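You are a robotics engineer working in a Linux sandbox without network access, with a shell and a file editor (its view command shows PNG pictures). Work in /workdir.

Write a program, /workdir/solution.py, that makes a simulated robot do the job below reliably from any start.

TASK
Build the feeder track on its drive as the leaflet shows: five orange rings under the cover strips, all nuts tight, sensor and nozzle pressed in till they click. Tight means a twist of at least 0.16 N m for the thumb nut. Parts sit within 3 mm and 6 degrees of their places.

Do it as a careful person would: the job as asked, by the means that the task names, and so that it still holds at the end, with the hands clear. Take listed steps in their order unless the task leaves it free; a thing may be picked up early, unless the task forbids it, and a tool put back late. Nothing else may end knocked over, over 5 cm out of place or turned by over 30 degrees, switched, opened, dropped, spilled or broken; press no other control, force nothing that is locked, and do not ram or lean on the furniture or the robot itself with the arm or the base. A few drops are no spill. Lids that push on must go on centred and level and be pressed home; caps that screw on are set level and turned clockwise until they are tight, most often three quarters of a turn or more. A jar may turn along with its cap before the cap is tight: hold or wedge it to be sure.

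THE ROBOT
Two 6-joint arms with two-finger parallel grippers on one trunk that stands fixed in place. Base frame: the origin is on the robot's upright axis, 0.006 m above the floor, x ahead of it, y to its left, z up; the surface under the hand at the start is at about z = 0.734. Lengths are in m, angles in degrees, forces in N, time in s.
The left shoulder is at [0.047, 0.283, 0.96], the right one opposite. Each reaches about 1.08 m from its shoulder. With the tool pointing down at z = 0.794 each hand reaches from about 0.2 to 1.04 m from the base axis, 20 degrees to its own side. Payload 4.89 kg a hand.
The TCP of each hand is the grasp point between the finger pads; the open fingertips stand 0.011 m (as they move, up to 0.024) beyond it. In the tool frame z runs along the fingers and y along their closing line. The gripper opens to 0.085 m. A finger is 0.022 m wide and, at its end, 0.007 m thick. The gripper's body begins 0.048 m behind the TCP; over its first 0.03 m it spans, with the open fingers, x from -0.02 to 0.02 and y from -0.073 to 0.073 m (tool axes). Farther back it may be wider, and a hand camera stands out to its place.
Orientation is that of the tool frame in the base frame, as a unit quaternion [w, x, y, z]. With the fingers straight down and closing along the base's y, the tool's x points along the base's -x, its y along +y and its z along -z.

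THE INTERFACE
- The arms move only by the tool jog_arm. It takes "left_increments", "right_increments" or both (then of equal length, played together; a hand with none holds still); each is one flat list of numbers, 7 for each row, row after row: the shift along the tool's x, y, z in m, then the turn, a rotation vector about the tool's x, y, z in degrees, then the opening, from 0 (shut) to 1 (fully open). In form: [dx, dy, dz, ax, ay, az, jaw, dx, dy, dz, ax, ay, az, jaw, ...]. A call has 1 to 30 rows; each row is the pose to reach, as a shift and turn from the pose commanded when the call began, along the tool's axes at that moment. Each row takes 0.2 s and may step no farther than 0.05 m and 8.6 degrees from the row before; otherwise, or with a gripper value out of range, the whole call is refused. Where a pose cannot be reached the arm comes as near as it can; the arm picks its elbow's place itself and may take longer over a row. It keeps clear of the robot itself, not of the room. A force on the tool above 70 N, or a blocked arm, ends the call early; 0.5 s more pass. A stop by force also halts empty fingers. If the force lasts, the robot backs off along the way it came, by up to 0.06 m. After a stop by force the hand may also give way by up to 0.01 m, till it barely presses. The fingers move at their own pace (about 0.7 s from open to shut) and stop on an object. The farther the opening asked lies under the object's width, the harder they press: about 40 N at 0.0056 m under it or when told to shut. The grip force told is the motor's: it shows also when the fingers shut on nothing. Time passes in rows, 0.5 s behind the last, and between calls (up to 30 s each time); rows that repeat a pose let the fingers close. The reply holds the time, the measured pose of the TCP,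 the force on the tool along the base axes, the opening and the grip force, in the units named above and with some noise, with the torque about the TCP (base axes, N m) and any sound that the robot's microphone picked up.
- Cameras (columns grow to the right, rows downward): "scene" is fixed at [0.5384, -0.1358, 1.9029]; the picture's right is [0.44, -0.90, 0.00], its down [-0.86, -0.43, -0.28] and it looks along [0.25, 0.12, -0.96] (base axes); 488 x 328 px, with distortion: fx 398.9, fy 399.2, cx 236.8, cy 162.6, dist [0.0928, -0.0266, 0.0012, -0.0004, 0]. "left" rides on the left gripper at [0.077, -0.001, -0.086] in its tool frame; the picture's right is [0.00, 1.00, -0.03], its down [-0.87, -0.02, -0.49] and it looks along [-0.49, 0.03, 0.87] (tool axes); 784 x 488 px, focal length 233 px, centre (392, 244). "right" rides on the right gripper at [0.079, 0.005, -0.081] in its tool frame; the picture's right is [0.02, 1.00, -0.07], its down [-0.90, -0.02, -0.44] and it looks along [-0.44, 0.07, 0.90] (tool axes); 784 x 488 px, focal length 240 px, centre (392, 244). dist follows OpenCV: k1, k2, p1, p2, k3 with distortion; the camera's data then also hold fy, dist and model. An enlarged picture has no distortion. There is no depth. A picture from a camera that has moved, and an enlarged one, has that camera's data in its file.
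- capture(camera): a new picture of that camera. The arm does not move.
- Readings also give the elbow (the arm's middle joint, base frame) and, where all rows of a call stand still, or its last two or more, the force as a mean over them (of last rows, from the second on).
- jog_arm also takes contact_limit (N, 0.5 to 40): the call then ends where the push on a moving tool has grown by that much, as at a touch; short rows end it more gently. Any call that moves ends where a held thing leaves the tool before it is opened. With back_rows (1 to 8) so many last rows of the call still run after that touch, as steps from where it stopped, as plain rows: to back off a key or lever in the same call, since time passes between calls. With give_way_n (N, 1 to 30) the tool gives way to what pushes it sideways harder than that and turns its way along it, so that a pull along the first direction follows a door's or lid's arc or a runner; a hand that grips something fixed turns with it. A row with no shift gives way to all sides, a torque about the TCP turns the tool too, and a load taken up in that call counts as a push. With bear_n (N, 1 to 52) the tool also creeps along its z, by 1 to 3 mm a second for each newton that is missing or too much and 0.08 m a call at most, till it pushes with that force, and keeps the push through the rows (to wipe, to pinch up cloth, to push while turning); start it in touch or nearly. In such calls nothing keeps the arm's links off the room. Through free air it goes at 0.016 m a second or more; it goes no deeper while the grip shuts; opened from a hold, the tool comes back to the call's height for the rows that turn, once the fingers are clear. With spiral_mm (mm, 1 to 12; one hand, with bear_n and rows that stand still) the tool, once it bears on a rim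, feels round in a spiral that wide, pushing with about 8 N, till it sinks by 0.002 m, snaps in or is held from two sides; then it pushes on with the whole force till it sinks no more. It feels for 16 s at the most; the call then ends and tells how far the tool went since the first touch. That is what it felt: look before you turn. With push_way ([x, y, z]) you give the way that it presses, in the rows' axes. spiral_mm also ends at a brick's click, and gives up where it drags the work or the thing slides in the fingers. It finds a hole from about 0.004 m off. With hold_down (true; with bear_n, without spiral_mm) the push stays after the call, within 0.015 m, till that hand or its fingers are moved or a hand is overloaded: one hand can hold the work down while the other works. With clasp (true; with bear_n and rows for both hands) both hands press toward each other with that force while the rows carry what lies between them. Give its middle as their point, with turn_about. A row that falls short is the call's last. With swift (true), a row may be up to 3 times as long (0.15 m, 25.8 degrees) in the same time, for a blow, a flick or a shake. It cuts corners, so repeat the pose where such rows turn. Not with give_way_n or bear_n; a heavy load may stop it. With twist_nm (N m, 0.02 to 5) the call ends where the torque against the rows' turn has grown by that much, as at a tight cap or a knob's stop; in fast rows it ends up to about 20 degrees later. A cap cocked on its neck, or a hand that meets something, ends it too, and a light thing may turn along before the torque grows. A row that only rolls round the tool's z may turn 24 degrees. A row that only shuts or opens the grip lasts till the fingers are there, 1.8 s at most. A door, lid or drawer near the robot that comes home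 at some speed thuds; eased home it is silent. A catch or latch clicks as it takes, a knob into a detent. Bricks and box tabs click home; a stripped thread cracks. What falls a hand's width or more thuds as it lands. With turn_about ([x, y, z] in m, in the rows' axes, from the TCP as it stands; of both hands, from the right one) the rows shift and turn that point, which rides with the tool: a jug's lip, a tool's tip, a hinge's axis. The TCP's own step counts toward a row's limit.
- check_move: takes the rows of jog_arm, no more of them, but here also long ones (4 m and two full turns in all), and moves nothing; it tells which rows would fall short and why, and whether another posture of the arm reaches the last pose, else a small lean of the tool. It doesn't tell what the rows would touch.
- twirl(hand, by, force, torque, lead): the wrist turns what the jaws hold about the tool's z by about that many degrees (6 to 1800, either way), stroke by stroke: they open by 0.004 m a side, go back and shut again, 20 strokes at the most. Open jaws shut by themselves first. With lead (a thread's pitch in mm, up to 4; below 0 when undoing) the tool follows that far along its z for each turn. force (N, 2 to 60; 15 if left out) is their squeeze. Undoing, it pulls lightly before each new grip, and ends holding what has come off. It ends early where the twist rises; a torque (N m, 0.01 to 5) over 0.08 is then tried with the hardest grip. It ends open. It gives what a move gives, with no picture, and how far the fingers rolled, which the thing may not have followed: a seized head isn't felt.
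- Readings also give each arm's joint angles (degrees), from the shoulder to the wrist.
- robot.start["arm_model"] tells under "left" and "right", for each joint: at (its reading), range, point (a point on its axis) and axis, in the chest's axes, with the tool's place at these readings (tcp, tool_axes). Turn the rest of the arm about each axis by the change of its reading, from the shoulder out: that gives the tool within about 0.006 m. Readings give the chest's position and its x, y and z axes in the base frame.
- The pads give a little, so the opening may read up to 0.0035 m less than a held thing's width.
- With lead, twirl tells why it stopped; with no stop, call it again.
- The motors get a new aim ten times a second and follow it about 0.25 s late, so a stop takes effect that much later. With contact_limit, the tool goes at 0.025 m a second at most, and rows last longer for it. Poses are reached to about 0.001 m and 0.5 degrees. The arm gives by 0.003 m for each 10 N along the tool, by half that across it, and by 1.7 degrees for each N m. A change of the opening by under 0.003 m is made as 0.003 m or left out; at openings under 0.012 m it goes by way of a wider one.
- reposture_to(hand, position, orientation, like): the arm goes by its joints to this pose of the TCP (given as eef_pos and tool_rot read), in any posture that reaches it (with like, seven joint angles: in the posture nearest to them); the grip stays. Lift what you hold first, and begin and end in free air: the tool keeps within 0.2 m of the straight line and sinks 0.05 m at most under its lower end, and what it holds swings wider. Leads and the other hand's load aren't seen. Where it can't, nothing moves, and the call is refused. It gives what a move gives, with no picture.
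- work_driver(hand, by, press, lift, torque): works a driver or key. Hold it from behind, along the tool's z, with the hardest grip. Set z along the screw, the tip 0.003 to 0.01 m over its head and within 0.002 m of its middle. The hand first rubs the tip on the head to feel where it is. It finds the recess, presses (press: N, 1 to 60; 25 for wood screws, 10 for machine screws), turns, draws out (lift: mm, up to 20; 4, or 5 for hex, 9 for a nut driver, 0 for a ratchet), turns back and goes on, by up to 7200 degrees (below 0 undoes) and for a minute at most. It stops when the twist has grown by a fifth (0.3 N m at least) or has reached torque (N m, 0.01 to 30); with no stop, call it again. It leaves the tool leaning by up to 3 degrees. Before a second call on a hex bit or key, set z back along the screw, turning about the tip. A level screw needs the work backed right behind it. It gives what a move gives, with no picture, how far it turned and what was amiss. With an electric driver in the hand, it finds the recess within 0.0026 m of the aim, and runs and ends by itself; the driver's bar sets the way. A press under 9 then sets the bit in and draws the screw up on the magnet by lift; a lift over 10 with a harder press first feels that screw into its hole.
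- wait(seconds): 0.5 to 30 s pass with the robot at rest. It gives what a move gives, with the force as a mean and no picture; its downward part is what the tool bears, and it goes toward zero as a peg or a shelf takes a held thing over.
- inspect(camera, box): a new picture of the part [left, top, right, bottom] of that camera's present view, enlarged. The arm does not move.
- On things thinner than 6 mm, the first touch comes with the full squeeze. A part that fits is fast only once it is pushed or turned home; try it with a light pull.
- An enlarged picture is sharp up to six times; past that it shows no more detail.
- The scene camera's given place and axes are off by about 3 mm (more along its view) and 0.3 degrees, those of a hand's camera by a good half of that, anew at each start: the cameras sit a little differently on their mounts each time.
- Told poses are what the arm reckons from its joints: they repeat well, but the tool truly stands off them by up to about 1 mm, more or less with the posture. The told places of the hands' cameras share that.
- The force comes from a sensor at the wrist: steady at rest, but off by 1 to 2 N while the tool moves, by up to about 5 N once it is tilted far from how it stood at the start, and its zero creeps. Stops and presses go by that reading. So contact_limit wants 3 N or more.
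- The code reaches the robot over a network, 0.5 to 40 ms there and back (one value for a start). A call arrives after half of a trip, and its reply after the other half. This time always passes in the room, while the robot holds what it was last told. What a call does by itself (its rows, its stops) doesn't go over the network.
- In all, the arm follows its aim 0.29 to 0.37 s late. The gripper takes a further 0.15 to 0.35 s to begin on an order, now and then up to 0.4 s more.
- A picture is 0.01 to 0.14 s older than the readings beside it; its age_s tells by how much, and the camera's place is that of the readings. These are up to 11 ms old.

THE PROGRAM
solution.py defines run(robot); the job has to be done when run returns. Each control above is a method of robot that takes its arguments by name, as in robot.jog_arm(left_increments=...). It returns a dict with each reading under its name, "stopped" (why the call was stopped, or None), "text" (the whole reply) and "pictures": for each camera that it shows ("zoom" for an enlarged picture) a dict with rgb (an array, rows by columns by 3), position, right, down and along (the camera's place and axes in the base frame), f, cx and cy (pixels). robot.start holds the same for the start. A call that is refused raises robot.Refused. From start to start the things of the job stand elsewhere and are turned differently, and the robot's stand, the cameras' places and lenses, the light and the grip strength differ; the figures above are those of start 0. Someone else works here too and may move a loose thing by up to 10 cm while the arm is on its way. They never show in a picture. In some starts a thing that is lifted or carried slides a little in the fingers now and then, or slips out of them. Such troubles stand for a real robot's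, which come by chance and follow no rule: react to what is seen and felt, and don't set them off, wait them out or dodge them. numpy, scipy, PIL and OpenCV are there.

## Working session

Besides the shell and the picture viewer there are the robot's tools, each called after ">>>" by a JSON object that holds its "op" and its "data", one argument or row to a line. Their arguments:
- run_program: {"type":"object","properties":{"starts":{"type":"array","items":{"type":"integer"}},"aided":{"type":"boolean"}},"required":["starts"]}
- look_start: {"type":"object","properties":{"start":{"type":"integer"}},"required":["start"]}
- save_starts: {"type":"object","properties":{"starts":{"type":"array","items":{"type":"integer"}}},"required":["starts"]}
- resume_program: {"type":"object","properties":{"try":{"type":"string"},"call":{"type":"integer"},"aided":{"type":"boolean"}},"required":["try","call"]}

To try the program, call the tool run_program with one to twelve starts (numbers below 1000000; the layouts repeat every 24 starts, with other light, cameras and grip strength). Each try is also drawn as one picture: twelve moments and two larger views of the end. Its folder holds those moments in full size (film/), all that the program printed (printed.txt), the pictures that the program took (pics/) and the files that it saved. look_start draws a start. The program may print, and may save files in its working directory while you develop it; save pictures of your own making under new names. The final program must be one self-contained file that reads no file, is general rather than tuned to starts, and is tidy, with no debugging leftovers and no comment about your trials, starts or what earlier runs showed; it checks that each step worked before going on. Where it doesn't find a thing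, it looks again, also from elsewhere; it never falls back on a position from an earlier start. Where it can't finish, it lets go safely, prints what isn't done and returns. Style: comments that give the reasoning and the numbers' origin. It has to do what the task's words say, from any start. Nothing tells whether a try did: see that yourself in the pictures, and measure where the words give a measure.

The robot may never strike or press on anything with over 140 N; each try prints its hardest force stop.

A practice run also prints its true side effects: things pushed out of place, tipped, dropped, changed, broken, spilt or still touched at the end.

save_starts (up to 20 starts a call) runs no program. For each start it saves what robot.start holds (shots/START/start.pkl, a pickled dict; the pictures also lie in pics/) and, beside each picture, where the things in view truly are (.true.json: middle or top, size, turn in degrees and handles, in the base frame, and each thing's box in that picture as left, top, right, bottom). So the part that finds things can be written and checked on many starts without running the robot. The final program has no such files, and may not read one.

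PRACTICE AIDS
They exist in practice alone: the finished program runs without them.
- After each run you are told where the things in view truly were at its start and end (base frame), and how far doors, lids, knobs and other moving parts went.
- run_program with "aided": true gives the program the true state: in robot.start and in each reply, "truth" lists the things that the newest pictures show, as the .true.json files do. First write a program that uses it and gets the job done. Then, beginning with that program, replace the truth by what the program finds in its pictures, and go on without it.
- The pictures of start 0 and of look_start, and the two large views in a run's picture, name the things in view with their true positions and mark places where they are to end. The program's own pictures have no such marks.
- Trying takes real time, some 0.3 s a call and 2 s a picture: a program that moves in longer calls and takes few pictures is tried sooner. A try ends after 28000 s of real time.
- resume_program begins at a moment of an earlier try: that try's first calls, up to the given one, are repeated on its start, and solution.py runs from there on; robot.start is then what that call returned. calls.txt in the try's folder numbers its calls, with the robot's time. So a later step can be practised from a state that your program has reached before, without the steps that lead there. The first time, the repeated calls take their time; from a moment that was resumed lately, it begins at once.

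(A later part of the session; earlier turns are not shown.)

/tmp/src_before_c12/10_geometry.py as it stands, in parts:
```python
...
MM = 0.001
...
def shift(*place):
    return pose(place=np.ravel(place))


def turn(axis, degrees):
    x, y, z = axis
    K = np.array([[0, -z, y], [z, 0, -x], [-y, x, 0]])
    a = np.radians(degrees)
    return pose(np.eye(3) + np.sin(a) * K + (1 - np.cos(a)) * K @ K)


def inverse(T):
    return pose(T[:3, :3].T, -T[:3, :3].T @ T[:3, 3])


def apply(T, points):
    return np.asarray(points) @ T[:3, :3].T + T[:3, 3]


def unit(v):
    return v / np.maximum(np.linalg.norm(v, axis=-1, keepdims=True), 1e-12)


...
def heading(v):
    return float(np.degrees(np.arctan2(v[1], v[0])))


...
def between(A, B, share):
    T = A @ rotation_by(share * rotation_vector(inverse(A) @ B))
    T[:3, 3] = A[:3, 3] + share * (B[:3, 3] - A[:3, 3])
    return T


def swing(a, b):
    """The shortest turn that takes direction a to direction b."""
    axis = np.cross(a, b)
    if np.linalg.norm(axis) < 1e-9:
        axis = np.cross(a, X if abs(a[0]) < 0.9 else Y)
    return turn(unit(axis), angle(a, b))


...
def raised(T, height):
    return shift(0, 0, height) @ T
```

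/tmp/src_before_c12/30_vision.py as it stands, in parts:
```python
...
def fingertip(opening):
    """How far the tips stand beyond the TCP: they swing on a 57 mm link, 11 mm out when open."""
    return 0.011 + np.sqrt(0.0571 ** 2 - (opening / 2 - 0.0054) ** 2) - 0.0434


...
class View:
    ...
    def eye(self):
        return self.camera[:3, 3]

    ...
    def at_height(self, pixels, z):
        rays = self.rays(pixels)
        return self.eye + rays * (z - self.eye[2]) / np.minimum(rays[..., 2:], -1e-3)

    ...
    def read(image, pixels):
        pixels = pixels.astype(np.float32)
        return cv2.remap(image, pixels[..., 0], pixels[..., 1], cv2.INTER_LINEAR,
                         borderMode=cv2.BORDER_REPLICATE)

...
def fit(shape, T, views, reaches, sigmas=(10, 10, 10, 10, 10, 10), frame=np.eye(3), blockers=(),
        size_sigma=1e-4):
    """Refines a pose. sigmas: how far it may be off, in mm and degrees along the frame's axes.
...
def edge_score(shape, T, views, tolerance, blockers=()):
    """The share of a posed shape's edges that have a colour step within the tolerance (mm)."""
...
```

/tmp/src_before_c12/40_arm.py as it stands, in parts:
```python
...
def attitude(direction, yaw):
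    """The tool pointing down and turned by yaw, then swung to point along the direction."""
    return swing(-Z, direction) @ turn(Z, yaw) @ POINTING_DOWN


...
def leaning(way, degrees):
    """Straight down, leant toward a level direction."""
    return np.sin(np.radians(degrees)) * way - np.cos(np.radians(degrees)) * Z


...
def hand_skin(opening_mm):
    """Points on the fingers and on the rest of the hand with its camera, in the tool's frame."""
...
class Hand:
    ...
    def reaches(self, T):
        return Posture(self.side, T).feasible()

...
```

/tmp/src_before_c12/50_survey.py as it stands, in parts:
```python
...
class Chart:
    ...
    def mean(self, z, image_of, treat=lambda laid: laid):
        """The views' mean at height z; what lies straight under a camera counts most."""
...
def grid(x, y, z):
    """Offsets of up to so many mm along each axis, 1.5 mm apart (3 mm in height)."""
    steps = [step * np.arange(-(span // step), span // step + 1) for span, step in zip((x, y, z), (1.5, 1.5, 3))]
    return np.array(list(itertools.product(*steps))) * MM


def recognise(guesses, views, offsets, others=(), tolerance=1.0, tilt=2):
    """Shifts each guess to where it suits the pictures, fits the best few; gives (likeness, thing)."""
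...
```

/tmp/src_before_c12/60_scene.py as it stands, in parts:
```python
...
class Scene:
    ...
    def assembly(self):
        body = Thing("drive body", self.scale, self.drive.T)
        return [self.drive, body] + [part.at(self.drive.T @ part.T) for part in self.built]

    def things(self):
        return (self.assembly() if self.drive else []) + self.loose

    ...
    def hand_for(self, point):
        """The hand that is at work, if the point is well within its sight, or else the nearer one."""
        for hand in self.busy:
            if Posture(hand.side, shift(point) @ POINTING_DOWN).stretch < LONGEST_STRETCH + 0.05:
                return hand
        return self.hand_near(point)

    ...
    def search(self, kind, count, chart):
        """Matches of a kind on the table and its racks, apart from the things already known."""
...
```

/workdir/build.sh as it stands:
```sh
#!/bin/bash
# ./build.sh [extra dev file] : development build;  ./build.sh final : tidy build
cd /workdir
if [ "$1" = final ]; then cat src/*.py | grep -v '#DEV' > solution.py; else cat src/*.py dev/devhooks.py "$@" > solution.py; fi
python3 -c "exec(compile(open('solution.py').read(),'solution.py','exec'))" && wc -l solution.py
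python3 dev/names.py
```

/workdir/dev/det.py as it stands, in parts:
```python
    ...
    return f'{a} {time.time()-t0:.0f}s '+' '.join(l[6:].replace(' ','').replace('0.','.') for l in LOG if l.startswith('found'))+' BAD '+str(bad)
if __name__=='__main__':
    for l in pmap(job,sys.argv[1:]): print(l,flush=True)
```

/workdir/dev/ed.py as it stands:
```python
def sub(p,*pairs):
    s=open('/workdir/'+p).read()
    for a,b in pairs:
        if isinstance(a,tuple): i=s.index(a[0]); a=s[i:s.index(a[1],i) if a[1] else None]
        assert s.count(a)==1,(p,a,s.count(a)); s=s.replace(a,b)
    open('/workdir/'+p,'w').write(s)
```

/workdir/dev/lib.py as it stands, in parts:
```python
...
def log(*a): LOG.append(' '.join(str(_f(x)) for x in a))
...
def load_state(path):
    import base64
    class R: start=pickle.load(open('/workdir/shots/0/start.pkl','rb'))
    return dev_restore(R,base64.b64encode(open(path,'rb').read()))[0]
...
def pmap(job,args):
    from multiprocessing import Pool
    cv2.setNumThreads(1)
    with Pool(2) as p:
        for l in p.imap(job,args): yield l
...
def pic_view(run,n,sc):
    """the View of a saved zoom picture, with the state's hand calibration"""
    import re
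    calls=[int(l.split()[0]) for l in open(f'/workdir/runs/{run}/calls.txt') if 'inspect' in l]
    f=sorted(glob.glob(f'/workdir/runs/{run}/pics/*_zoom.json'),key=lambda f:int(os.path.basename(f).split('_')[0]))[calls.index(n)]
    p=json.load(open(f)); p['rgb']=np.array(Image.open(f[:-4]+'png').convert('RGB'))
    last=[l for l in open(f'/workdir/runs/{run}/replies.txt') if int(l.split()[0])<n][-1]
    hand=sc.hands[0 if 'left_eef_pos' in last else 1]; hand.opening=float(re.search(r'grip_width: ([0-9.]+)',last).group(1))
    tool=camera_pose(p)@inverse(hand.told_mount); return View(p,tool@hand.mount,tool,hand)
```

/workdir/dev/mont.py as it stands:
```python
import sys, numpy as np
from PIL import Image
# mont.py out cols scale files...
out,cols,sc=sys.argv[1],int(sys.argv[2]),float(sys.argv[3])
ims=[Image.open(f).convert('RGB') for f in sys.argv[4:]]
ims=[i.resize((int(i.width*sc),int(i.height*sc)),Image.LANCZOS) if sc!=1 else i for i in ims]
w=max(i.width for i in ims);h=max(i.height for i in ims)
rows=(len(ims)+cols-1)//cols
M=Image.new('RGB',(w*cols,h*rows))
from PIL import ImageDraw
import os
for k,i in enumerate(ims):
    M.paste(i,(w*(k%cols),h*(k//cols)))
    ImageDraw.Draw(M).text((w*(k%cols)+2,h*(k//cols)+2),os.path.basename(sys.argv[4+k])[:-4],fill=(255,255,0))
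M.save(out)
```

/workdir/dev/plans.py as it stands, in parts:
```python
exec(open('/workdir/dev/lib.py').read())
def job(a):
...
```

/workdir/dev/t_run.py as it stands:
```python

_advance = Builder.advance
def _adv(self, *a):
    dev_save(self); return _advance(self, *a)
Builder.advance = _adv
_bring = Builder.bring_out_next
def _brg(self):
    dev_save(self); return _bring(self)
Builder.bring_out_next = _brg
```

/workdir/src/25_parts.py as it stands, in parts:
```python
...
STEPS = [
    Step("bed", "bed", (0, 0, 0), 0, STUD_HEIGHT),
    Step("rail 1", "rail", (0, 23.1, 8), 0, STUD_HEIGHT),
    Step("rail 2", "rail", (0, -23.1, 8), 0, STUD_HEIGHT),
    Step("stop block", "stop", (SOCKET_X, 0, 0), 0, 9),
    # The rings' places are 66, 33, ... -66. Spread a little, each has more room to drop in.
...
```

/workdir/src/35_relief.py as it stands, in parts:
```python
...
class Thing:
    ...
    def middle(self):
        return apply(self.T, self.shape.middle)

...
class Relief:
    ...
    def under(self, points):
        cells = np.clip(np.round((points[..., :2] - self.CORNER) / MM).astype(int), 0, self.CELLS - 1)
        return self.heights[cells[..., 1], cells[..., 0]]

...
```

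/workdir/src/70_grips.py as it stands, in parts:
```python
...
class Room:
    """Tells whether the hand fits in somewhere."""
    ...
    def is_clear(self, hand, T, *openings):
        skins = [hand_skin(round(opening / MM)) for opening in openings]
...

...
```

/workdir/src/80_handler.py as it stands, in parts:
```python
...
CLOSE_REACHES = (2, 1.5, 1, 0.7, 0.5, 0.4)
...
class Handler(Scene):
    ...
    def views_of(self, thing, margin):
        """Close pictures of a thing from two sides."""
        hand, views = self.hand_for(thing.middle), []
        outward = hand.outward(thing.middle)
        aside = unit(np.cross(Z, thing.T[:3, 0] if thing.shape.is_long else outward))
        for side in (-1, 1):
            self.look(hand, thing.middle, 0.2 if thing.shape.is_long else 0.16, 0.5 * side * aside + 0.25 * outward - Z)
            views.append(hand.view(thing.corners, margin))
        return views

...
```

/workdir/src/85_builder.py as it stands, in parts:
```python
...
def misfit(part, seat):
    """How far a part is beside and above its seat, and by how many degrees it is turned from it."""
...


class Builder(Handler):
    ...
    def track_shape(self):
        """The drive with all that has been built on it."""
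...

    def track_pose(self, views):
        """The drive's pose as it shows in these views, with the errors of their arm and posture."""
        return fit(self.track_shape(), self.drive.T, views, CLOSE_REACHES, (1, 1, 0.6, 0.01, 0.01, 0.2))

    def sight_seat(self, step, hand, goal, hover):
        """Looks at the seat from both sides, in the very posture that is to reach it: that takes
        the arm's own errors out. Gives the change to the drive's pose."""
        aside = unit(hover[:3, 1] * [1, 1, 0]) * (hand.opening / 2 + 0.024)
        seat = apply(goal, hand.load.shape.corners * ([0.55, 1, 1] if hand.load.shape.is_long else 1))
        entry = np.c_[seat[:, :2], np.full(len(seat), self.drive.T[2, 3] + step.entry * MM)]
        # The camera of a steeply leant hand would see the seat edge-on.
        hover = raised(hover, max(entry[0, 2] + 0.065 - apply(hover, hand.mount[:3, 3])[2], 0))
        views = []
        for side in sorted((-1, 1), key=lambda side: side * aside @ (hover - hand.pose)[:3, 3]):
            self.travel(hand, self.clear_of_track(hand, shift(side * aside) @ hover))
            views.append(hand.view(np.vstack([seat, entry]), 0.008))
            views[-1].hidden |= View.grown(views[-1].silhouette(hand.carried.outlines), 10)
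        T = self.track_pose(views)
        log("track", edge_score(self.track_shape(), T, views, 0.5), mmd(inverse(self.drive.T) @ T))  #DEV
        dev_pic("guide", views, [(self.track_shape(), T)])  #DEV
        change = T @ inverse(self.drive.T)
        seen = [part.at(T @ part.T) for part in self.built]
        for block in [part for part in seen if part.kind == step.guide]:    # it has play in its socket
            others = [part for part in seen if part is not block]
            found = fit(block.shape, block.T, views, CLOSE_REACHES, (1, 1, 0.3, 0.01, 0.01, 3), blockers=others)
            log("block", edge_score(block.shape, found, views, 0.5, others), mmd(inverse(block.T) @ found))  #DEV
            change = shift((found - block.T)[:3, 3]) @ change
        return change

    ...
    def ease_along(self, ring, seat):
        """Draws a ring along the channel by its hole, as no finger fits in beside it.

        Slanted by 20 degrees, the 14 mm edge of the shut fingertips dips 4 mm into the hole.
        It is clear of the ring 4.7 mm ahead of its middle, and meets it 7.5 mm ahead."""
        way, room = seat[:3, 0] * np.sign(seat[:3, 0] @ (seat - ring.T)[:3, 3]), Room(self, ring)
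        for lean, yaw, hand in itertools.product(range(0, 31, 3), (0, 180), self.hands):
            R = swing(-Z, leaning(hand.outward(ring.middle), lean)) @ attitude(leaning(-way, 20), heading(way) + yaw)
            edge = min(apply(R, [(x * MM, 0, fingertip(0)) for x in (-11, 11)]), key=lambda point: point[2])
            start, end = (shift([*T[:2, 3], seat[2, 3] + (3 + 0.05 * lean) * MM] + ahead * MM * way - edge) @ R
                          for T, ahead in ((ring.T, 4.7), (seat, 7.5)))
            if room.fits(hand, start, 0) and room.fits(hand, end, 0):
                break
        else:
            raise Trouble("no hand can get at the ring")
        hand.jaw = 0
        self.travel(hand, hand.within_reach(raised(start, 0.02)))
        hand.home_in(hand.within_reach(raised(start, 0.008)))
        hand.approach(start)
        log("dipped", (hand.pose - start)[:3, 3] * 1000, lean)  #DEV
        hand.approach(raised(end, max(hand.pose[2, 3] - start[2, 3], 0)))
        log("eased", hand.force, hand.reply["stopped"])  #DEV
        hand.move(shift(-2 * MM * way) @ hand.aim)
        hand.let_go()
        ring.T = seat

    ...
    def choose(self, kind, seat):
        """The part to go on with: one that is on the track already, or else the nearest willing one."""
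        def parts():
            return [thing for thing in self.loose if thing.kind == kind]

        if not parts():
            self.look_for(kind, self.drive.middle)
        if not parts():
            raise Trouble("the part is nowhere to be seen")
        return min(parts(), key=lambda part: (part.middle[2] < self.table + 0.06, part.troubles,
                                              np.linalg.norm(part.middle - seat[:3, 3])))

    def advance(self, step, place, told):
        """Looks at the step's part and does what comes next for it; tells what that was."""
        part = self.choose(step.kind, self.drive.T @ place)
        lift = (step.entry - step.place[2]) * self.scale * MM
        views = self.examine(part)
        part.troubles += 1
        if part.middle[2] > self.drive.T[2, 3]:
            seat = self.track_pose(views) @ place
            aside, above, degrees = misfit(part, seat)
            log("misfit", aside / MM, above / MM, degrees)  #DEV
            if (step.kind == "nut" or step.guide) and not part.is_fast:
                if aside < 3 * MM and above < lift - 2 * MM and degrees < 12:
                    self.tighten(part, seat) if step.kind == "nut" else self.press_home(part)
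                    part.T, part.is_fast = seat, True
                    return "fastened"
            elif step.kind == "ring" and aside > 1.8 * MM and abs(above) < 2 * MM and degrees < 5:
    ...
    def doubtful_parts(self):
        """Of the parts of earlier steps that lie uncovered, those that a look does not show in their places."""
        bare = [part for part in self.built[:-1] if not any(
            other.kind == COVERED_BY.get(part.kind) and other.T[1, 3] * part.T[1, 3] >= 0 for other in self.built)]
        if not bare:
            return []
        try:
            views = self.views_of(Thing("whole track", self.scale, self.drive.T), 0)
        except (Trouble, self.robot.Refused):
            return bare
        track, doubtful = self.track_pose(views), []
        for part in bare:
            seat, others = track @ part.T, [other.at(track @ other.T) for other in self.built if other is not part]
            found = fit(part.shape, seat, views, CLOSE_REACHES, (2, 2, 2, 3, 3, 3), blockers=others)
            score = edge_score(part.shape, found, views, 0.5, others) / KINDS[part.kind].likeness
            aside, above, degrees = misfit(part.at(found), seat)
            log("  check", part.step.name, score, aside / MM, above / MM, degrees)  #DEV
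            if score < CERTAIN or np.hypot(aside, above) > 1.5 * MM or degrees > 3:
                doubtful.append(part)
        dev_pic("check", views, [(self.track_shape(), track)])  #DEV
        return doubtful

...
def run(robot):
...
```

```bash
cd /workdir; cat > dev/calib.py <<'E'
exec(open('/workdir/dev/lib.py').read())
import re
def gather(run):
    """on-track examinations: state, views"""
    states=sorted(int(f[-8:-4]) for f in glob.glob(f'/workdir/runs/{run}/state_*.pkl'))
    ins=[int(l.split()[0]) for l in open(f'/workdir/runs/{run}/calls.txt') if 'inspect' in l]
    step=None
    for l in open(f'/workdir/runs/{run}/log.txt'):
        m=re.match(r'\[(\d+) \S+ (.*)',l)
        if not m: continue
        c,t=int(m.group(1)),m.group(2).split()
        if t[0]=='===': step=STEPS[int(t[2])] if int(t[2])<18 else None
        if t[0]=='misfit' and float(t[1])<3 and abs(float(t[2]))<3 and float(t[3])<5:
            sc=load_state(f'/workdir/runs/{run}/state_{max(s for s in states if s<c):04d}.pkl')
            yield c,step,sc,[pic_view(run,n,sc) for n in [i for i in ins if i<=c][-2:]],list(map(float,t[1:]))
if __name__=='__main__':
  def job(run):
    out=[]
    for c,step,sc,vs,old in gather(run):
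        place=shift(sc.scale*MM*np.array(step.place))@turn(Z,step.yaw); part=Thing(step.kind,sc.scale,sc.drive.T@place)
        score,found=recognise([part],vs,grid(5,5,9),sc.assembly(),0.5,2); sh=sc.track_shape()
        A=fit(sh,sc.drive.T,vs,CLOSE_REACHES,(1,1,.6,.01,.01,.2))
        B=fit(sh,sc.drive.T,vs,(3,3)+CLOSE_REACHES,(2,2,3,.01,.01,.3))
        C=max((fit(sh,raised(sc.drive.T,z*MM),vs,CLOSE_REACHES,(1,1,1,.01,.01,.2)) for z in (0,-2.5,2.5)),key=lambda T:edge_score(sh,T,vs,.5))
        out.append([vs[0].hand.side=='left',(found.middle-part.middle)[2]/MM]+[x/MM for T in (A,B,C) for x in misfit(found,T@place)[:2]])
    o=np.array(out); txt=run[4:]
    for s in (1,0):
        z=o[o[:,0]==s,1]
        if len(z): txt+=f" {'RL'[s]} n{len(z)} z {z.min():.1f}..{z.max():.1f}"
    return txt+' | '+' | '.join(f'{o[:,2+2*k].max():.1f} {o[:,3+2*k].min():.1f}..{o[:,3+2*k].max():.1f}' for k in range(3))
  for l in pmap(job,sys.argv[1:]): print(l,flush=True)
E
timeout 570 python3 dev/calib.py 043_start105 043_start101 043_start96 043_start98 042_start100 042_start107 042_start112 043_start106
```

```text
start105 L n36 z 2.4..3.5 R n48 z 0.8..3.6 | 2.6 0.3..3.0 | 2.0 -0.3..2.3 | 2.6 -1.3..3.0
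start101 L n10 z -0.3..1.8 R n17 z 0.8..1.4 | 1.7 -0.5..2.4 | 1.6 -0.5..2.4 | 1.5 -1.2..3.1
start96 L n12 z 0.5..1.2 R n9 z 0.2..1.6 | 1.9 -0.3..1.3 | 1.9 -0.4..1.1 | 1.8 -0.7..3.4
start98 L n8 z 0.6..1.3 R n14 z -0.2..0.7 | 1.5 -0.2..1.7 | 1.2 -0.5..1.6 | 1.4 -1.3..3.9
start100 L n5 z -1.6..-1.1 R n17 z -0.3..0.9 | 2.0 -1.4..0.9 | 1.6 -1.0..1.1 | 2.2 -1.0..3.1
start107 L n5 z -0.8..0.5 R n14 z -0.2..2.0 | 1.0 -1.3..1.2 | 1.1 -1.4..0.9 | 1.0 -1.3..2.0
start112 R n19 z 0.2..1.8 | 1.1 -0.3..1.4 | 0.9 -0.4..1.4 | 1.1 -0.6..3.2
start106 L n18 z 0.1..0.7 R n1 z 2.6..2.6 | 1.3 -0.3..2.1 | 1.3 -0.3..1.3 | 1.4 -0.3..2.0
```

```bash
cd /workdir; python3 - <<'E'
import re,numpy as np
T={'042_start99':(.825,.849,.858,(.041,.176)),'042_start100':(.824,.850,.860,(.008,.201)),'042_start104':(.814,.838,.847,(.047,.178)),'042_start107':(.822,.846,.855,(.009,.185)),'042_start112':(.819,.842,.851,(.094,.152)),'042_start113':(.830,.854,.863,(.042,.179)),'042_start119':(.820,.845,.854,(.04,.184)),'042_start102':(.822,.846,.855,(.029,.18)),
'043_start96':(.810,.832,.841,(.002,.174)),'043_start97':(.814,.837,.846,(.01,.183)),'043_start98':(.819,.845,.855,(.019,.2)),'043_start101':(.825,.848,.857,(.003,.176)),'043_start103':(.817,.840,.848,(.007,.176)),'043_start105':(.821,.847,.857,(.022,.197)),'043_start106':(.824,.850,.860,(.018,.201)),'043_start108':(.828,.852,.862,(.024,.187))}
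for r,(b,n,s,d) in T.items():
    sc=np.hypot(*d)/.188; top=np.mean([b-.004*sc,n-.0283*sc,s-.0375*sc])
    l=[l for l in open(f'runs/{r}/log.txt') if re.search(r'\] drive \d\.\d+ \[',l)][-1]
    m=re.search(r'drive (\S+) \[ *(\S+) +(\S+) +([\d.]+) *\].*\] (\S+)',l)
    pushes=[l2.split()[3] for l1,l2 in zip(open(f'runs/{r}/log.txt'),list(open(f'runs/{r}/log.txt'))[1:]) if 'HEARD' in l1 and ' press ' in l2]
    print(r, f'scale {float(m.group(1)):.3f} true {sc:.3f}  top err {float(m.group(4))-top*1000:+.1f}', pushes)
E
python3 dev/mont.py /tmp/a.png 1 0.8 $(ls runs/043_start105/d00*_drive.jpg)
```

```text
042_start99 scale 0.961 true 0.961  top err +0.5 ['28', '28']
042_start100 scale 1.065 true 1.070  top err +1.5 ['36', '20']
042_start104 scale 0.976 true 0.979  top err -0.5 ['36', '20']
042_start107 scale 0.980 true 0.985  top err -0.0 ['28', '12']
042_start112 scale 0.943 true 0.951  top err -0.2 ['36', '28']
042_start113 scale 0.979 true 0.978  top err -0.1 ['36', '28']
042_start119 scale 1.000 true 1.002  top err +0.3 ['28', '28']
042_start102 scale 0.960 true 0.970  top err +0.4 ['36', '28']
043_start96 scale 0.925 true 0.926  top err -0.8 ['36', '20']
043_start97 scale 0.971 true 0.975  top err -0.3 ['28', '20']
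043_start98 scale 1.069 true 1.069  top err -1.3 ['28', '28']
043_start101 scale 0.934 true 0.936  top err -0.3 ['28', '20']
043_start103 scale 0.942 true 0.937  top err -1.2 ['28', '20']
043_start105 scale 1.051 true 1.054  top err -2.2 ['28', '28']
043_start106 scale 1.073 true 1.073  top err -0.7 ['36', '20']
043_start108 scale 0.999 true 1.003  top err -0.1 ['36', '20']
```

View /tmp/a.png

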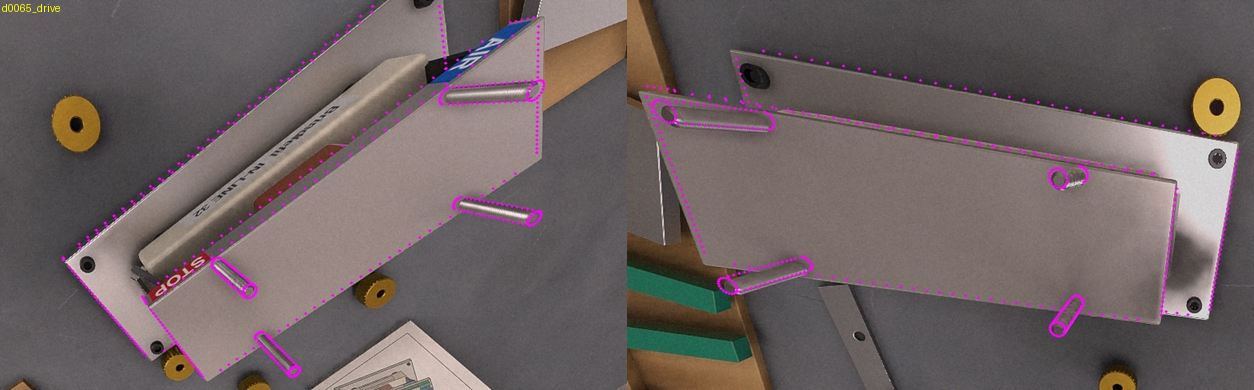

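```bash
cd /workdir; cat > dev/calib2.py <<'E'
__name__='x'; exec(open('/workdir/dev/calib.py').read())
def job(run):
    rows=[]
    for c,step,sc,vs,old in gather(run):
        sh=sc.track_shape()
        for v in vs:
            fr=v.camera[:3,:3]; p=v.at_height(v.centre,sc.drive.T[2,3]+.015)
            T=max((fit(sh,shift(fr@[a*MM,b*MM,0])@sc.drive.T,[v],CLOSE_REACHES,(3,3,.01,.01,.01,.01),fr) for a,b in ((0,0),(2,0),(-2,0),(0,2),(0,-2))),key=lambda T:edge_score(sh,T,[v],.5))
            rows.append((v.hand.side=='left',fr,v.tool,p,fr[:,:2].T@(T-sc.drive.T)[:3,3]/MM))
    def solve(use):
        A=[];b=[]
        for left,fr,tool,p,d in rows:
            J=np.zeros((3,21)); J[:,:3]=np.eye(3); R=tool[:3,:3]; o=3+9*left; l=(p-tool[:3,3])/MM
            J[:,o:o+3]=np.eye(3); J[:,o+3:o+6]=np.radians(np.cross(R.T,l)).T; J[:,o+6:o+9]=R
            A.append(fr[:,:2].T@J); b.append(d)
        A=np.vstack(A); b=np.hstack(b); sg=np.array([5]*3+([use[0]]*3+[use[1]]*3+[use[2]]*3)*2)+1e-4
        x=np.linalg.solve(A.T@A/.16+np.diag(1/sg**2),A.T@b/.16); r=b-A@x
        return x,np.sqrt((r**2).mean())
    txt=f'{run[4:]} n{len(rows)} raw {np.sqrt(np.mean([r[4]**2 for r in rows])):.2f}'
    for use in ((0,0,0),(.5,0,0),(.5,.3,0),(.5,.3,.7)):
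        x,r=solve(use); txt+=f' | {r:.2f}'
    return txt+f'\n   drive {np.round(x[:3],1)} R rot {np.round(x[6:9],2)} t {np.round(x[9:12],1)} L rot {np.round(x[15:18],2)} t {np.round(x[18:],1)}'
__name__='__main__'; job.__module__='__main__'
for l in pmap(job,sys.argv[1:]): print(l,flush=True)
E
timeout 570 python3 dev/calib2.py 043_start105 043_start101 043_start96 043_start98 042_start100 042_start107
```

```text
start105 n168 raw 0.99 | 0.75 | 0.72 | 0.68 | 0.67
   drive [-0.1 -0.  -0.9] R rot [-0.02  0.05  0.04] t [-1.   0.4 -0.6] L rot [-0.18 -0.61 -0.2 ] t [-0.6 -0.3 -0.4]
start101 n54 raw 1.00 | 0.61 | 0.47 | 0.39 | 0.38
   drive [ 0.6  0.9 -0.6] R rot [-0.22 -0.12 -0.18] t [-0.4 -0.6 -0.2] L rot [ 0.06 -0.13  0.01] t [-0.3 -0.1 -0.1]
start96 n42 raw 0.59 | 0.54 | 0.43 | 0.38 | 0.36
   drive [-0.3  0.3 -1.4] R rot [-0.25 -0.1  -0.16] t [-0.7 -0.1 -0.4] L rot [-0.08 -0.36 -0.12] t [-0.3 -0.4 -0.2]
start98 n44 raw 0.78 | 0.53 | 0.47 | 0.46 | 0.44
   drive [ 0.1 -0.9 -0.5] R rot [-0.03  0.12 -0.04] t [-0.4 -0.2 -0.3] L rot [-0.03  0.21 -0.05] t [-0.5 -0.2 -0.2]
start100 n44 raw 0.75 | 0.61 | 0.59 | 0.54 | 0.53
   drive [-0.7 -0.6  1.2] R rot [-0.09  0.2   0.  ] t [0.2 0.4 0.1] L rot [0.24 0.49 0.07] t [-0. -0. -0.]
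start107 n38 raw 0.59 | 0.57 | 0.46 | 0.44 | 0.42
   drive [-0.3  0.1  1.6] R rot [-0.12 -0.04 -0.07] t [ 0.5 -0.2  0.2] L rot [ 0.04  0.02 -0.05] t [ 0.7 -0.3  0.4]
```

```bash
cd /workdir; python3 - <<'E'
exec(open('/workdir/dev/ed.py').read())
sub('src/80_handler.py',
('''        """Close pictures of a thing from two sides."""
        hand, views = self.hand_for(thing.middle), []
        outward = hand.outward(thing.middle)
        aside = unit(np.cross(Z, thing.T[:3, 0] if thing.shape.is_long else outward))
''','''        """Close pictures of a thing from two sides: across long edges, so that these tell their height."""
        hand, views = self.hand_for(thing.middle), []
        outward = hand.outward(thing.middle)
        along = thing.T[:3, 0] if thing.shape.is_long else self.drive.T[:3, 0] if self.is_on_drive(thing) else outward
        aside = unit(np.cross(Z, along))
'''))
sub('src/60_scene.py',
('''    def things(self):''','''    def is_on_drive(self, thing):
        return thing.middle[2] > self.drive.T[2, 3]

    def things(self):'''))
sub('src/85_builder.py',
("        if part.middle[2] > self.drive.T[2, 3]:\n","        if self.is_on_drive(part):\n"),
("(part.middle[2] < self.table + 0.06, part.troubles,","(not self.is_on_drive(part), part.troubles,"),
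('''    def track_pose(self, views):
        """The drive's pose as it shows in these views, with the errors of their arm and posture."""
        return fit(self.track_shape(), self.drive.T, views, CLOSE_REACHES, (1, 1, 0.6, 0.01, 0.01, 0.2))
''','''    def track_pose(self, views, reaches=(3, 3) + CLOSE_REACHES, sigmas=(2, 2, 3, 0.01, 0.01, 0.3)):
        """The drive's pose as it shows in these views, with the errors of their arm and posture."""
        return fit(self.track_shape(), self.drive.T, views, reaches, sigmas)
'''),
("        T = self.track_pose(views)\n        log(\"track\"","        T = self.track_pose(views, CLOSE_REACHES, (1, 1, 0.6, 0.01, 0.01, 0.2))     # from so near, they err less\n        log(\"track\""),
("""        track, doubtful = self.track_pose(views), []
""","""        track, doubtful = self.track_pose(views), []
        self.drive.T = between(self.drive.T, track, 0.25)     # over many looks, their errors even out
"""))
E
cat > /tmp/d3.py <<'E'
exec(open('/workdir/dev/lib.py').read())
sc=load_state('runs/043_start96/state_0351.pkl'); ring=[t for t in sc.loose if t.kind=='ring'][0]; seat=ring.T
for off in (-1.3,1.3):
  ring.T=seat@shift(off*MM,-1.3*MM,0)
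  way, room = seat[:3, 0] * np.sign(seat[:3, 0] @ (seat - ring.T)[:3, 3]), Room(sc, ring)
  for lean, yaw, hand in itertools.product((0,), (0,), sc.hands):
    R = swing(-Z, leaning(hand.outward(ring.middle), lean)) @ attitude(leaning(-way, 20), heading(way) + yaw)
    edge = min(apply(R, [(x * MM, 0, fingertip(0)) for x in (-11, 11)]), key=lambda point: point[2])
    for T,ahead in ((ring.T,4.7),(seat,7.5)):
        P=shift([*T[:2, 3], seat[2, 3] + (3 + 0.05 * lean) * MM] + ahead * MM * way - edge) @ R
        pts=apply(P,hand_skin(0)[0]); h=pts[:,2]-room.fine.under(pts)
        print(off,hand.side,ahead,hand.reaches(P),room.is_clear(hand,P,0),round(h.min()/MM,1),np.round(apply(inverse(sc.drive.T),pts[h.argmin()])/MM,1))
E
python3 /tmp/d3.py
```

```text
-1.3 left 4.7 True True 2.3 [-27.5 -14.3  18. ]
-1.3 left 7.5 True True 3.0 [-22.9   0.   10.4]
-1.3 right 4.7 True True 2.3 [-27.5 -14.3  18. ]
-1.3 right 7.5 True True 3.0 [-22.9   0.   10.4]
1.3 left 4.7 True True 2.3 [-33.4 -14.3  18. ]
1.3 left 7.5 True True 3.0 [-37.9   0.   10.4]
1.3 right 4.7 False True 2.3 [-33.4 -14.3  18. ]
1.3 right 7.5 False True 3.0 [-37.9   0.   10.4]
```

```bash
cd /workdir; python3 - <<'E'
exec(open('/workdir/dev/ed.py').read())
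sub('src/85_builder.py',
("""        for lean, yaw, hand in itertools.product(range(0, 31, 3), (0, 180), self.hands):
""","""        (now, _, _), (due, _, floor) = apply(inverse(self.drive.T), [ring.T[:3, 3], seat[:3, 3]])
        for lean, yaw, hand in itertools.product(range(0, 31, 3), (0, 180), self.hands):
"""),
("""            start, end = (shift([*T[:2, 3], seat[2, 3] + (3 + 0.05 * lean) * MM] + ahead * MM * way - edge) @ R
                          for T, ahead in ((ring.T, 4.7), (seat, 7.5)))
""","""            start, end = (shift(apply(self.drive.T, [x, 0, floor + (3 + 0.05 * lean) * MM]) + ahead * way - edge) @ R
                          for x, ahead in ((now, 4.7 * MM), (due, 7.5 * MM)))
"""))
E
./build.sh dev/t_run.py dev/guard.py
```

```text
2543 solution.py
```

>>> {"op": "run_program", "data": {
  "starts": [109,110,111,114,115,116,117,118]
}}

```text
start 109: the program ran to its end; ended at 1942 s after 939 calls; force stops 0; side effects: none; picture: runs/044_start109/film.png
truly, at the start (base frame, m): track bed middle [0.897, 0.508, 0.761], turned 79.0 degrees; guide rail middle [0.818, 0.508, 0.762], turned 90.0 degrees; cover strip middle [0.703, 0.485, 0.766], turned 113.0 degrees; guide rail middle [0.757, 0.515, 0.762], turned 96.0 degrees; cover strip middle [0.623, 0.459, 0.757], turned -40.0 degrees; stop block middle [0.706, 0.193, 0.759], turned -112.0 degrees; air block middle [1.094, -0.174, 0.759], turned 125.0 degrees; trial ring middle [0.864, 0.029, 0.76], turned -72.0 degrees; trial ring middle [0.879, -0.017, 0.76], turned 178.0 degrees; trial ring middle [0.893, -0.063, 0.76], turned 108.0 degrees; trial ring middle [0.908, -0.109, 0.76], turned 108.0 degrees; trial ring middle [0.925, -0.165, 0.76], turned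 103.0 degrees; queue sensor middle [0.945, 0.008, 0.752], turned 110.0 degrees; blast nozzle middle [0.79, -0.217, 0.752], turned 30.0 degrees; thumb nut middle [0.793, 0.12, 0.752], turned 3.0 degrees; thumb nut middle [0.798, 0.008, 0.752], turned -116.0 degrees
truly, at the end (base frame, m): track bed middle [0.87, 0.22, 0.829], turned -80.0 degrees; guide rail middle [0.894, 0.224, 0.838], turned -79.0 degrees; cover strip middle [0.891, 0.225, 0.852], turned 101.0 degrees; guide rail middle [0.846, 0.216, 0.838], turned -79.0 degrees; cover strip middle [0.848, 0.216, 0.852], turned -79.0 degrees; stop block middle [0.888, 0.123, 0.841], turned -79.0 degrees; air block middle [0.853, 0.317, 0.841], turned -80.0 degrees; trial ring middle [0.883, 0.151, 0.837], turned -62.0 degrees; trial ring middle [0.877, 0.186, 0.837], turned 132.0 degrees; trial ring middle [0.871, 0.22, 0.837], turned 63.0 degrees; trial ring middle [0.863, 0.254, 0.837], turned -172.0 degrees; trial ring middle [0.857, 0.289, 0.837], turned -179.0 degrees; queue sensor middle [0.888, 0.123, 0.864], turned 161.0 degrees; blast nozzle middle [0.853, 0.317, 0.863], turned 131.0 degrees; thumb nut middle [0.904, 0.173, 0.855], turned -51.0 degrees; thumb nut middle [0.884, 0.276, 0.855], turned 67.0 degrees
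thumb nut 3: the nut does not get tight
The feeder track is built.

start 110: the program ran to its end; ended at 1856 s after 907 calls; force stops 0; side effects: none; picture: runs/044_start110/film.png
truly, at the start (base frame, m): track bed middle [0.924, 0.063, 0.765], turned 98.0 degrees; guide rail middle [0.835, 0.115, 0.765], turned 86.0 degrees; cover strip middle [0.93, -0.08, 0.754], turned -7.0 degrees; guide rail middle [0.778, 0.098, 0.765], turned -96.0 degrees; cover strip middle [0.687, -0.142, 0.759], turned -8.0 degrees; stop block middle [0.904, -0.543, 0.76], turned 110.0 degrees; air block middle [0.678, -0.355, 0.76], turned 59.0 degrees; trial ring middle [0.774, -0.373, 0.763], turned -124.0 degrees; trial ring middle [0.755, -0.42, 0.763], turned 49.0 degrees; trial ring middle [0.735, -0.464, 0.763], turned 70.0 degrees; trial ring middle [0.721, -0.51, 0.763], turned 48.0 degrees; trial ring middle [0.704, -0.559, 0.763], turned 53.0 degrees; queue sensor middle [0.675, -0.278, 0.754], turned -132.0 degrees; blast nozzle middle [0.816, -0.316, 0.761], turned 172.0 degrees; thumb nut middle [0.695, -0.688, 0.754], turned -179.0 degrees; thumb nut middle [0.652, -0.453, 0.754], turned -69.0 degrees
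truly, at the end (base frame, m): track bed middle [0.798, -0.207, 0.827], turned 80.0 degrees; guide rail middle [0.775, -0.203, 0.835], turned -100.0 degrees; cover strip middle [0.778, -0.203, 0.848], turned -100.0 degrees; guide rail middle [0.821, -0.211, 0.835], turned -100.0 degrees; cover strip middle [0.819, -0.211, 0.848], turned 80.0 degrees; stop block middle [0.781, -0.298, 0.838], turned 80.0 degrees; air block middle [0.815, -0.116, 0.838], turned -100.0 degrees; trial ring middle [0.786, -0.272, 0.834], turned -136.0 degrees; trial ring middle [0.792, -0.24, 0.834], turned 46.0 degrees; trial ring middle [0.798, -0.208, 0.834], turned 58.0 degrees; trial ring middle [0.804, -0.177, 0.834], turned 40.0 degrees; trial ring middle [0.809, -0.143, 0.834], turned 44.0 degrees; queue sensor middle [0.781, -0.299, 0.86], turned 20.0 degrees; blast nozzle middle [0.815, -0.116, 0.858], turned 11.0 degrees; thumb nut middle [0.785, -0.154, 0.851], turned 175.0 degrees; thumb nut middle [0.812, -0.26, 0.851], turned -149.0 degrees
thumb nut 1: a part slipped out of the fingers
thumb nut 4: a part slipped out of the fingers
The feeder track is built.

start 111: the program ran to its end; ended at 1873 s after 880 calls; force stops 0; side effects: none; picture: runs/044_start111/film.png
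truly, at the start (base frame, m): track bed middle [0.92, 0.349, 0.754], turned 101.0 degrees; guide rail middle [0.847, 0.311, 0.755], turned 93.0 degrees; cover strip middle [0.604, 0.285, 0.745], turned 75.0 degrees; guide rail middle [0.785, 0.304, 0.755], turned 103.0 degrees; cover strip middle [0.641, 0.061, 0.745], turned -104.0 degrees; stop block middle [0.715, 0.021, 0.752], turned -111.0 degrees; air block middle [0.673, -0.243, 0.752], turned 98.0 degrees; trial ring middle [0.833, -0.234, 0.753], turned -94.0 degrees; trial ring middle [0.83, -0.282, 0.753], turned -94.0 degrees; trial ring middle [0.827, -0.331, 0.753], turned -94.0 degrees; trial ring middle [0.824, -0.379, 0.753], turned -88.0 degrees; trial ring middle [0.813, -0.424, 0.753], turned -126.0 degrees; queue sensor middle [0.956, -0.093, 0.744], turned -117.0 degrees; blast nozzle middle [1.004, -0.388, 0.744], turned 91.0 degrees; thumb nut middle [0.949, 0.017, 0.745], turned -165.0 degrees; thumb nut middle [0.698, -0.027, 0.745], turned 85.0 degrees
truly, at the end (base frame, m): track bed middle [0.824, 0.016, 0.824], turned -85.0 degrees; guide rail middle [0.849, 0.018, 0.833], turned -85.0 degrees; cover strip middle [0.802, 0.014, 0.847], turned -86.0 degrees; guide rail middle [0.799, 0.014, 0.833], turned -86.0 degrees; cover strip middle [0.847, 0.018, 0.847], turned 94.0 degrees; stop block middle [0.832, -0.084, 0.836], turned -85.0 degrees; air block middle [0.816, 0.117, 0.836], turned -85.0 degrees; trial ring middle [0.829, -0.055, 0.832], turned -86.0 degrees; trial ring middle [0.827, -0.02, 0.832], turned -85.0 degrees; trial ring middle [0.825, 0.016, 0.832], turned -79.0 degrees; trial ring middle [0.822, 0.053, 0.832], turned -81.0 degrees; trial ring middle [0.819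, 0.088, 0.832], turned -155.0 degrees; queue sensor middle [0.832, -0.084, 0.86], turned 35.0 degrees; blast nozzle middle [0.816, 0.117, 0.858], turned -16.0 degrees; thumb nut middle [0.853, -0.036, 0.85], turned 42.0 degrees; thumb nut middle [0.845, 0.071, 0.85], turned -110.0 degrees
nozzle: the fingers did not get hold of the part
The feeder track is built.

start 114: the program ran to its end; ended at 2095 s after 922 calls; force stops 0; side effects: none; picture: runs/044_start114/film.png
truly, at the start (base frame, m): track bed middle [0.93, 0.325, 0.761], turned 78.0 degrees; guide rail middle [0.85, 0.298, 0.762], turned 81.0 degrees; cover strip middle [0.736, 0.342, 0.766], turned 111.0 degrees; guide rail middle [0.797, 0.305, 0.762], turned 84.0 degrees; cover strip middle [0.731, 0.158, 0.756], turned 80.0 degrees; stop block middle [0.739, -0.308, 0.759], turned -127.0 degrees; air block middle [0.86, -0.435, 0.759], turned -28.0 degrees; trial ring middle [0.8, -0.151, 0.761], turned 75.0 degrees; trial ring middle [0.811, -0.2, 0.761], turned -77.0 degrees; trial ring middle [0.814, -0.261, 0.761], turned 79.0 degrees; trial ring middle [0.827, -0.314, 0.761], turned -101.0 degrees; trial ring middle [0.831, -0.362, 0.761], turned 100.0 degrees; queue sensor middle [0.931, 0.107, 0.752], turned 118.0 degrees; blast nozzle middle [1.015, 0.0, 0.752], turned -131.0 degrees; thumb nut middle [0.769, -0.014, 0.752], turned -131.0 degrees; thumb nut middle [0.745, 0.034, 0.752], turned 168.0 degrees
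truly, at the end (base frame, m): track bed middle [0.838, 0.044, 0.823], turned -81.0 degrees; guide rail middle [0.861, 0.048, 0.831], turned 99.0 degrees; cover strip middle [0.819, 0.041, 0.844], turned -81.0 degrees; guide rail middle [0.817, 0.041, 0.831], turned 99.0 degrees; cover strip middle [0.859, 0.048, 0.844], turned 99.0 degrees; stop block middle [0.853, -0.044, 0.833], turned -81.0 degrees; air block middle [0.824, 0.133, 0.833], turned 99.0 degrees; trial ring middle [0.849, -0.018, 0.83], turned 85.0 degrees; trial ring middle [0.844, 0.013, 0.83], turned -70.0 degrees; trial ring middle [0.838, 0.045, 0.83], turned 90.0 degrees; trial ring middle [0.834, 0.076, 0.83], turned 176.0 degrees; trial ring middle [0.829, 0.107, 0.83], turned 107.0 degrees; queue sensor middle [0.853, -0.044, 0.855], turned 179.0 degrees; blast nozzle middle [0.824, 0.133, 0.853], turned 169.0 degrees; thumb nut middle [0.868, 0.001, 0.846], turned 166.0 degrees; thumb nut middle [0.853, 0.095, 0.846], turned 149.0 degrees
nozzle: the fingers did not get hold of the part
The feeder track is built.

start 115: the program ran to its end; ended at 1880 s after 860 calls; force stops 0; side effects: none; picture: runs/044_start115/film.png
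truly, at the start (base frame, m): track bed middle [0.962, 0.33, 0.764], turned 82.0 degrees; guide rail middle [0.876, 0.285, 0.765], turned 87.0 degrees; cover strip middle [0.797, 0.187, 0.766], turned -93.0 degrees; guide rail middle [0.827, 0.298, 0.765], turned 97.0 degrees; cover strip middle [0.649, 0.336, 0.755], turned -100.0 degrees; stop block middle [0.791, 0.069, 0.761], turned 169.0 degrees; air block middle [0.63, -0.229, 0.761], turned -2.0 degrees; trial ring middle [0.852, -0.183, 0.763], turned 96.0 degrees; trial ring middle [0.854, -0.24, 0.763], turned 91.0 degrees; trial ring middle [0.855, -0.288, 0.763], turned -19.0 degrees; trial ring middle [0.855, -0.335, 0.763], turned 161.0 degrees; trial ring middle [0.855, -0.395, 0.763], turned 93.0 degrees; queue sensor middle [0.86, -0.48, 0.754], turned 170.0 degrees; blast nozzle middle [0.74, -0.259, 0.753], turned 80.0 degrees; thumb nut middle [0.989, -0.023, 0.754], turned -164.0 degrees; thumb nut middle [0.75, -0.197, 0.754], turned 114.0 degrees
truly, at the end (base frame, m): track bed middle [0.846, 0.001, 0.829], turned -90.0 degrees; guide rail middle [0.87, 0.002, 0.838], turned -90.0 degrees; cover strip middle [0.868, 0.002, 0.852], turned 90.0 degrees; guide rail middle [0.822, 0.001, 0.838], turned -89.0 degrees; cover strip middle [0.825, 0.002, 0.852], turned -90.0 degrees; stop block middle [0.847, -0.095, 0.84], turned 91.0 degrees; air block middle [0.846, 0.098, 0.84], turned 90.0 degrees; trial ring middle [0.847, -0.066, 0.837], turned 93.0 degrees; trial ring middle [0.846, -0.032, 0.837], turned 90.0 degrees; trial ring middle [0.847, 0.002, 0.837], turned -18.0 degrees; trial ring middle [0.846, 0.036, 0.837], turned -12.0 degrees; trial ring middle [0.845, 0.069, 0.837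], turned -25.0 degrees; queue sensor middle [0.847, -0.095, 0.864], turned 49.0 degrees; blast nozzle middle [0.846, 0.098, 0.862], turned 61.0 degrees; thumb nut middle [0.87, -0.05, 0.854], turned -151.0 degrees; thumb nut middle [0.823, 0.052, 0.854], turned -172.0 degrees
The feeder track is built.

start 116: the program ran to its end; ended at 1615 s after 814 calls; force stops 0; side effects: none; picture: runs/044_start116/film.png
truly, at the start (base frame, m): track bed middle [0.882, 0.242, 0.763], turned 105.0 degrees; guide rail middle [0.801, 0.231, 0.764], turned 109.0 degrees; cover strip middle [0.652, -0.005, 0.754], turned 157.0 degrees; guide rail middle [0.763, 0.233, 0.764], turned 109.0 degrees; cover strip middle [0.814, 0.074, 0.754], turned 1.0 degrees; stop block middle [0.929, -0.069, 0.761], turned -67.0 degrees; air block middle [0.817, -0.558, 0.761], turned 15.0 degrees; trial ring middle [0.781, -0.332, 0.763], turned 103.0 degrees; trial ring middle [0.743, -0.363, 0.763], turned 7.0 degrees; trial ring middle [0.714, -0.401, 0.763], turned -63.0 degrees; trial ring middle [0.676, -0.443, 0.763], turned 115.0 degrees; trial ring middle [0.639, -0.479, 0.763], turned -148.0 degrees; queue sensor middle [0.842, -0.362, 0.753], turned 145.0 degrees; blast nozzle middle [0.934, -0.18, 0.753], turned -143.0 degrees; thumb nut middle [0.649, -0.153, 0.754], turned 63.0 degrees; thumb nut middle [0.713, -0.171, 0.754], turned -74.0 degrees
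truly, at the end (base frame, m): track bed middle [0.812, -0.077, 0.83], turned 91.0 degrees; guide rail middle [0.836, -0.077, 0.839], turned -89.0 degrees; cover strip middle [0.79, -0.077, 0.853], turned -89.0 degrees; guide rail middle [0.788, -0.077, 0.839], turned -89.0 degrees; cover strip middle [0.834, -0.076, 0.853], turned 91.0 degrees; stop block middle [0.813, -0.175, 0.841], turned 91.0 degrees; air block middle [0.81, 0.02, 0.841], turned 91.0 degrees; trial ring middle [0.813, -0.146, 0.838], turned 101.0 degrees; trial ring middle [0.812, -0.111, 0.838], turned 9.0 degrees; trial ring middle [0.812, -0.076, 0.838], turned -61.0 degrees; trial ring middle [0.811, -0.043, 0.838], turned 116.0 degrees; trial ring middle [0.811, -0.008, 0.838], turned -148.0 degrees; queue sensor middle [0.813, -0.175, 0.865], turned 40.0 degrees; blast nozzle middle [0.811, 0.02, 0.863], turned -18.0 degrees; thumb nut middle [0.835, -0.025, 0.855], turned -171.0 degrees; thumb nut middle [0.837, -0.128, 0.855], turned -166.0 degrees
The feeder track is built.

start 117: the program ran to its end; ended at 1665 s after 809 calls; force stops 0; side effects: none; picture: runs/044_start117/film.png
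truly, at the start (base frame, m): track bed middle [0.903, 0.279, 0.757], turned 104.0 degrees; guide rail middle [0.816, 0.27, 0.758], turned 88.0 degrees; cover strip middle [0.741, 0.079, 0.752], turned -48.0 degrees; guide rail middle [0.754, 0.304, 0.758], turned 89.0 degrees; cover strip middle [0.649, 0.343, 0.754], turned 177.0 degrees; stop block middle [0.966, -0.103, 0.754], turned -52.0 degrees; air block middle [0.767, -0.259, 0.754], turned 108.0 degrees; trial ring middle [0.833, -0.251, 0.756], turned 92.0 degrees; trial ring middle [0.852, -0.294, 0.756], turned 170.0 degrees; trial ring middle [0.85, -0.342, 0.756], turned -157.0 degrees; trial ring middle [0.854, -0.402, 0.756], turned 101.0 degrees; trial ring middle [0.861, -0.448, 0.756], turned -119.0 degrees; queue sensor middle [0.756, -0.182, 0.747], turned 45.0 degrees; blast nozzle middle [0.753, -0.308, 0.747], turned -110.0 degrees; thumb nut middle [0.942, -0.486, 0.747], turned 58.0 degrees; thumb nut middle [1.047, -0.409, 0.747], turned -26.0 degrees
truly, at the end (base frame, m): track bed middle [0.843, -0.004, 0.823], turned 94.0 degrees; guide rail middle [0.867, -0.002, 0.832], turned 94.0 degrees; cover strip middle [0.865, -0.002, 0.846], turned 94.0 degrees; guide rail middle [0.819, -0.006, 0.832], turned -86.0 degrees; cover strip middle [0.821, -0.005, 0.846], turned -86.0 degrees; stop block middle [0.851, -0.1, 0.835], turned -86.0 degrees; air block middle [0.835, 0.093, 0.835], turned 94.0 degrees; trial ring middle [0.848, -0.073, 0.831], turned 94.0 degrees; trial ring middle [0.846, -0.039, 0.831], turned 172.0 degrees; trial ring middle [0.843, -0.004, 0.831], turned -158.0 degrees; trial ring middle [0.84, 0.03, 0.831], turned 102.0 degrees; trial ring middle [0.838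, 0.064, 0.831], turned -121.0 degrees; queue sensor middle [0.851, -0.1, 0.858], turned 34.0 degrees; blast nozzle middle [0.835, 0.093, 0.856], turned 65.0 degrees; thumb nut middle [0.816, 0.046, 0.848], turned -84.0 degrees; thumb nut middle [0.823, -0.057, 0.848], turned 148.0 degrees
The feeder track is built.

start 118: the program ran to its end; ended at 1728 s after 838 calls; force stops 0; side effects: none; picture: runs/044_start118/film.png
truly, at the start (base frame, m): track bed middle [0.925, 0.183, 0.749], turned 90.0 degrees; guide rail middle [0.842, 0.186, 0.749], turned 99.0 degrees; cover strip middle [0.651, 0.212, 0.739], turned -70.0 degrees; guide rail middle [0.799, 0.21, 0.749], turned -73.0 degrees; cover strip middle [0.725, -0.031, 0.739], turned -111.0 degrees; stop block middle [0.785, -0.266, 0.745], turned 96.0 degrees; air block middle [0.932, -0.183, 0.745], turned 167.0 degrees; trial ring middle [0.793, -0.306, 0.749], turned 87.0 degrees; trial ring middle [0.794, -0.361, 0.749], turned 75.0 degrees; trial ring middle [0.798, -0.409, 0.749], turned -102.0 degrees; trial ring middle [0.803, -0.452, 0.749], turned 75.0 degrees; trial ring middle [0.808, -0.504, 0.749], turned 91.0 degrees; queue sensor middle [0.682, -0.527, 0.738], turned -100.0 degrees; blast nozzle middle [0.686, -0.49, 0.738], turned -85.0 degrees; thumb nut middle [0.69, -0.272, 0.739], turned -2.0 degrees; thumb nut middle [0.681, -0.438, 0.739], turned 165.0 degrees
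truly, at the end (base frame, m): track bed middle [0.829, -0.108, 0.807], turned 86.0 degrees; guide rail middle [0.851, -0.109, 0.815], turned 86.0 degrees; cover strip middle [0.849, -0.109, 0.827], turned 86.0 degrees; guide rail middle [0.808, -0.106, 0.815], turned 86.0 degrees; cover strip middle [0.81, -0.106, 0.827], turned -94.0 degrees; stop block middle [0.823, -0.194, 0.817], turned -94.0 degrees; air block middle [0.835, -0.021, 0.817], turned -94.0 degrees; trial ring middle [0.825, -0.17, 0.814], turned 87.0 degrees; trial ring middle [0.827, -0.138, 0.814], turned 73.0 degrees; trial ring middle [0.829, -0.107, 0.814], turned -105.0 degrees; trial ring middle [0.832, -0.077, 0.814], turned 72.0 degrees; trial ring middle [0.834, -0.047, 0.814], turned 86.0 degrees; queue sensor middle [0.823, -0.194, 0.838], turned 25.0 degrees; blast nozzle middle [0.835, -0.021, 0.836], turned 48.0 degrees; thumb nut middle [0.854, -0.063, 0.829], turned 37.0 degrees; thumb nut middle [0.805, -0.153, 0.829], turned -132.0 degrees
rail 2: a part slipped out of the fingers
cover strip 1: the part has been moved
cover strip 2: the part was not where it had been
The feeder track is built.
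```

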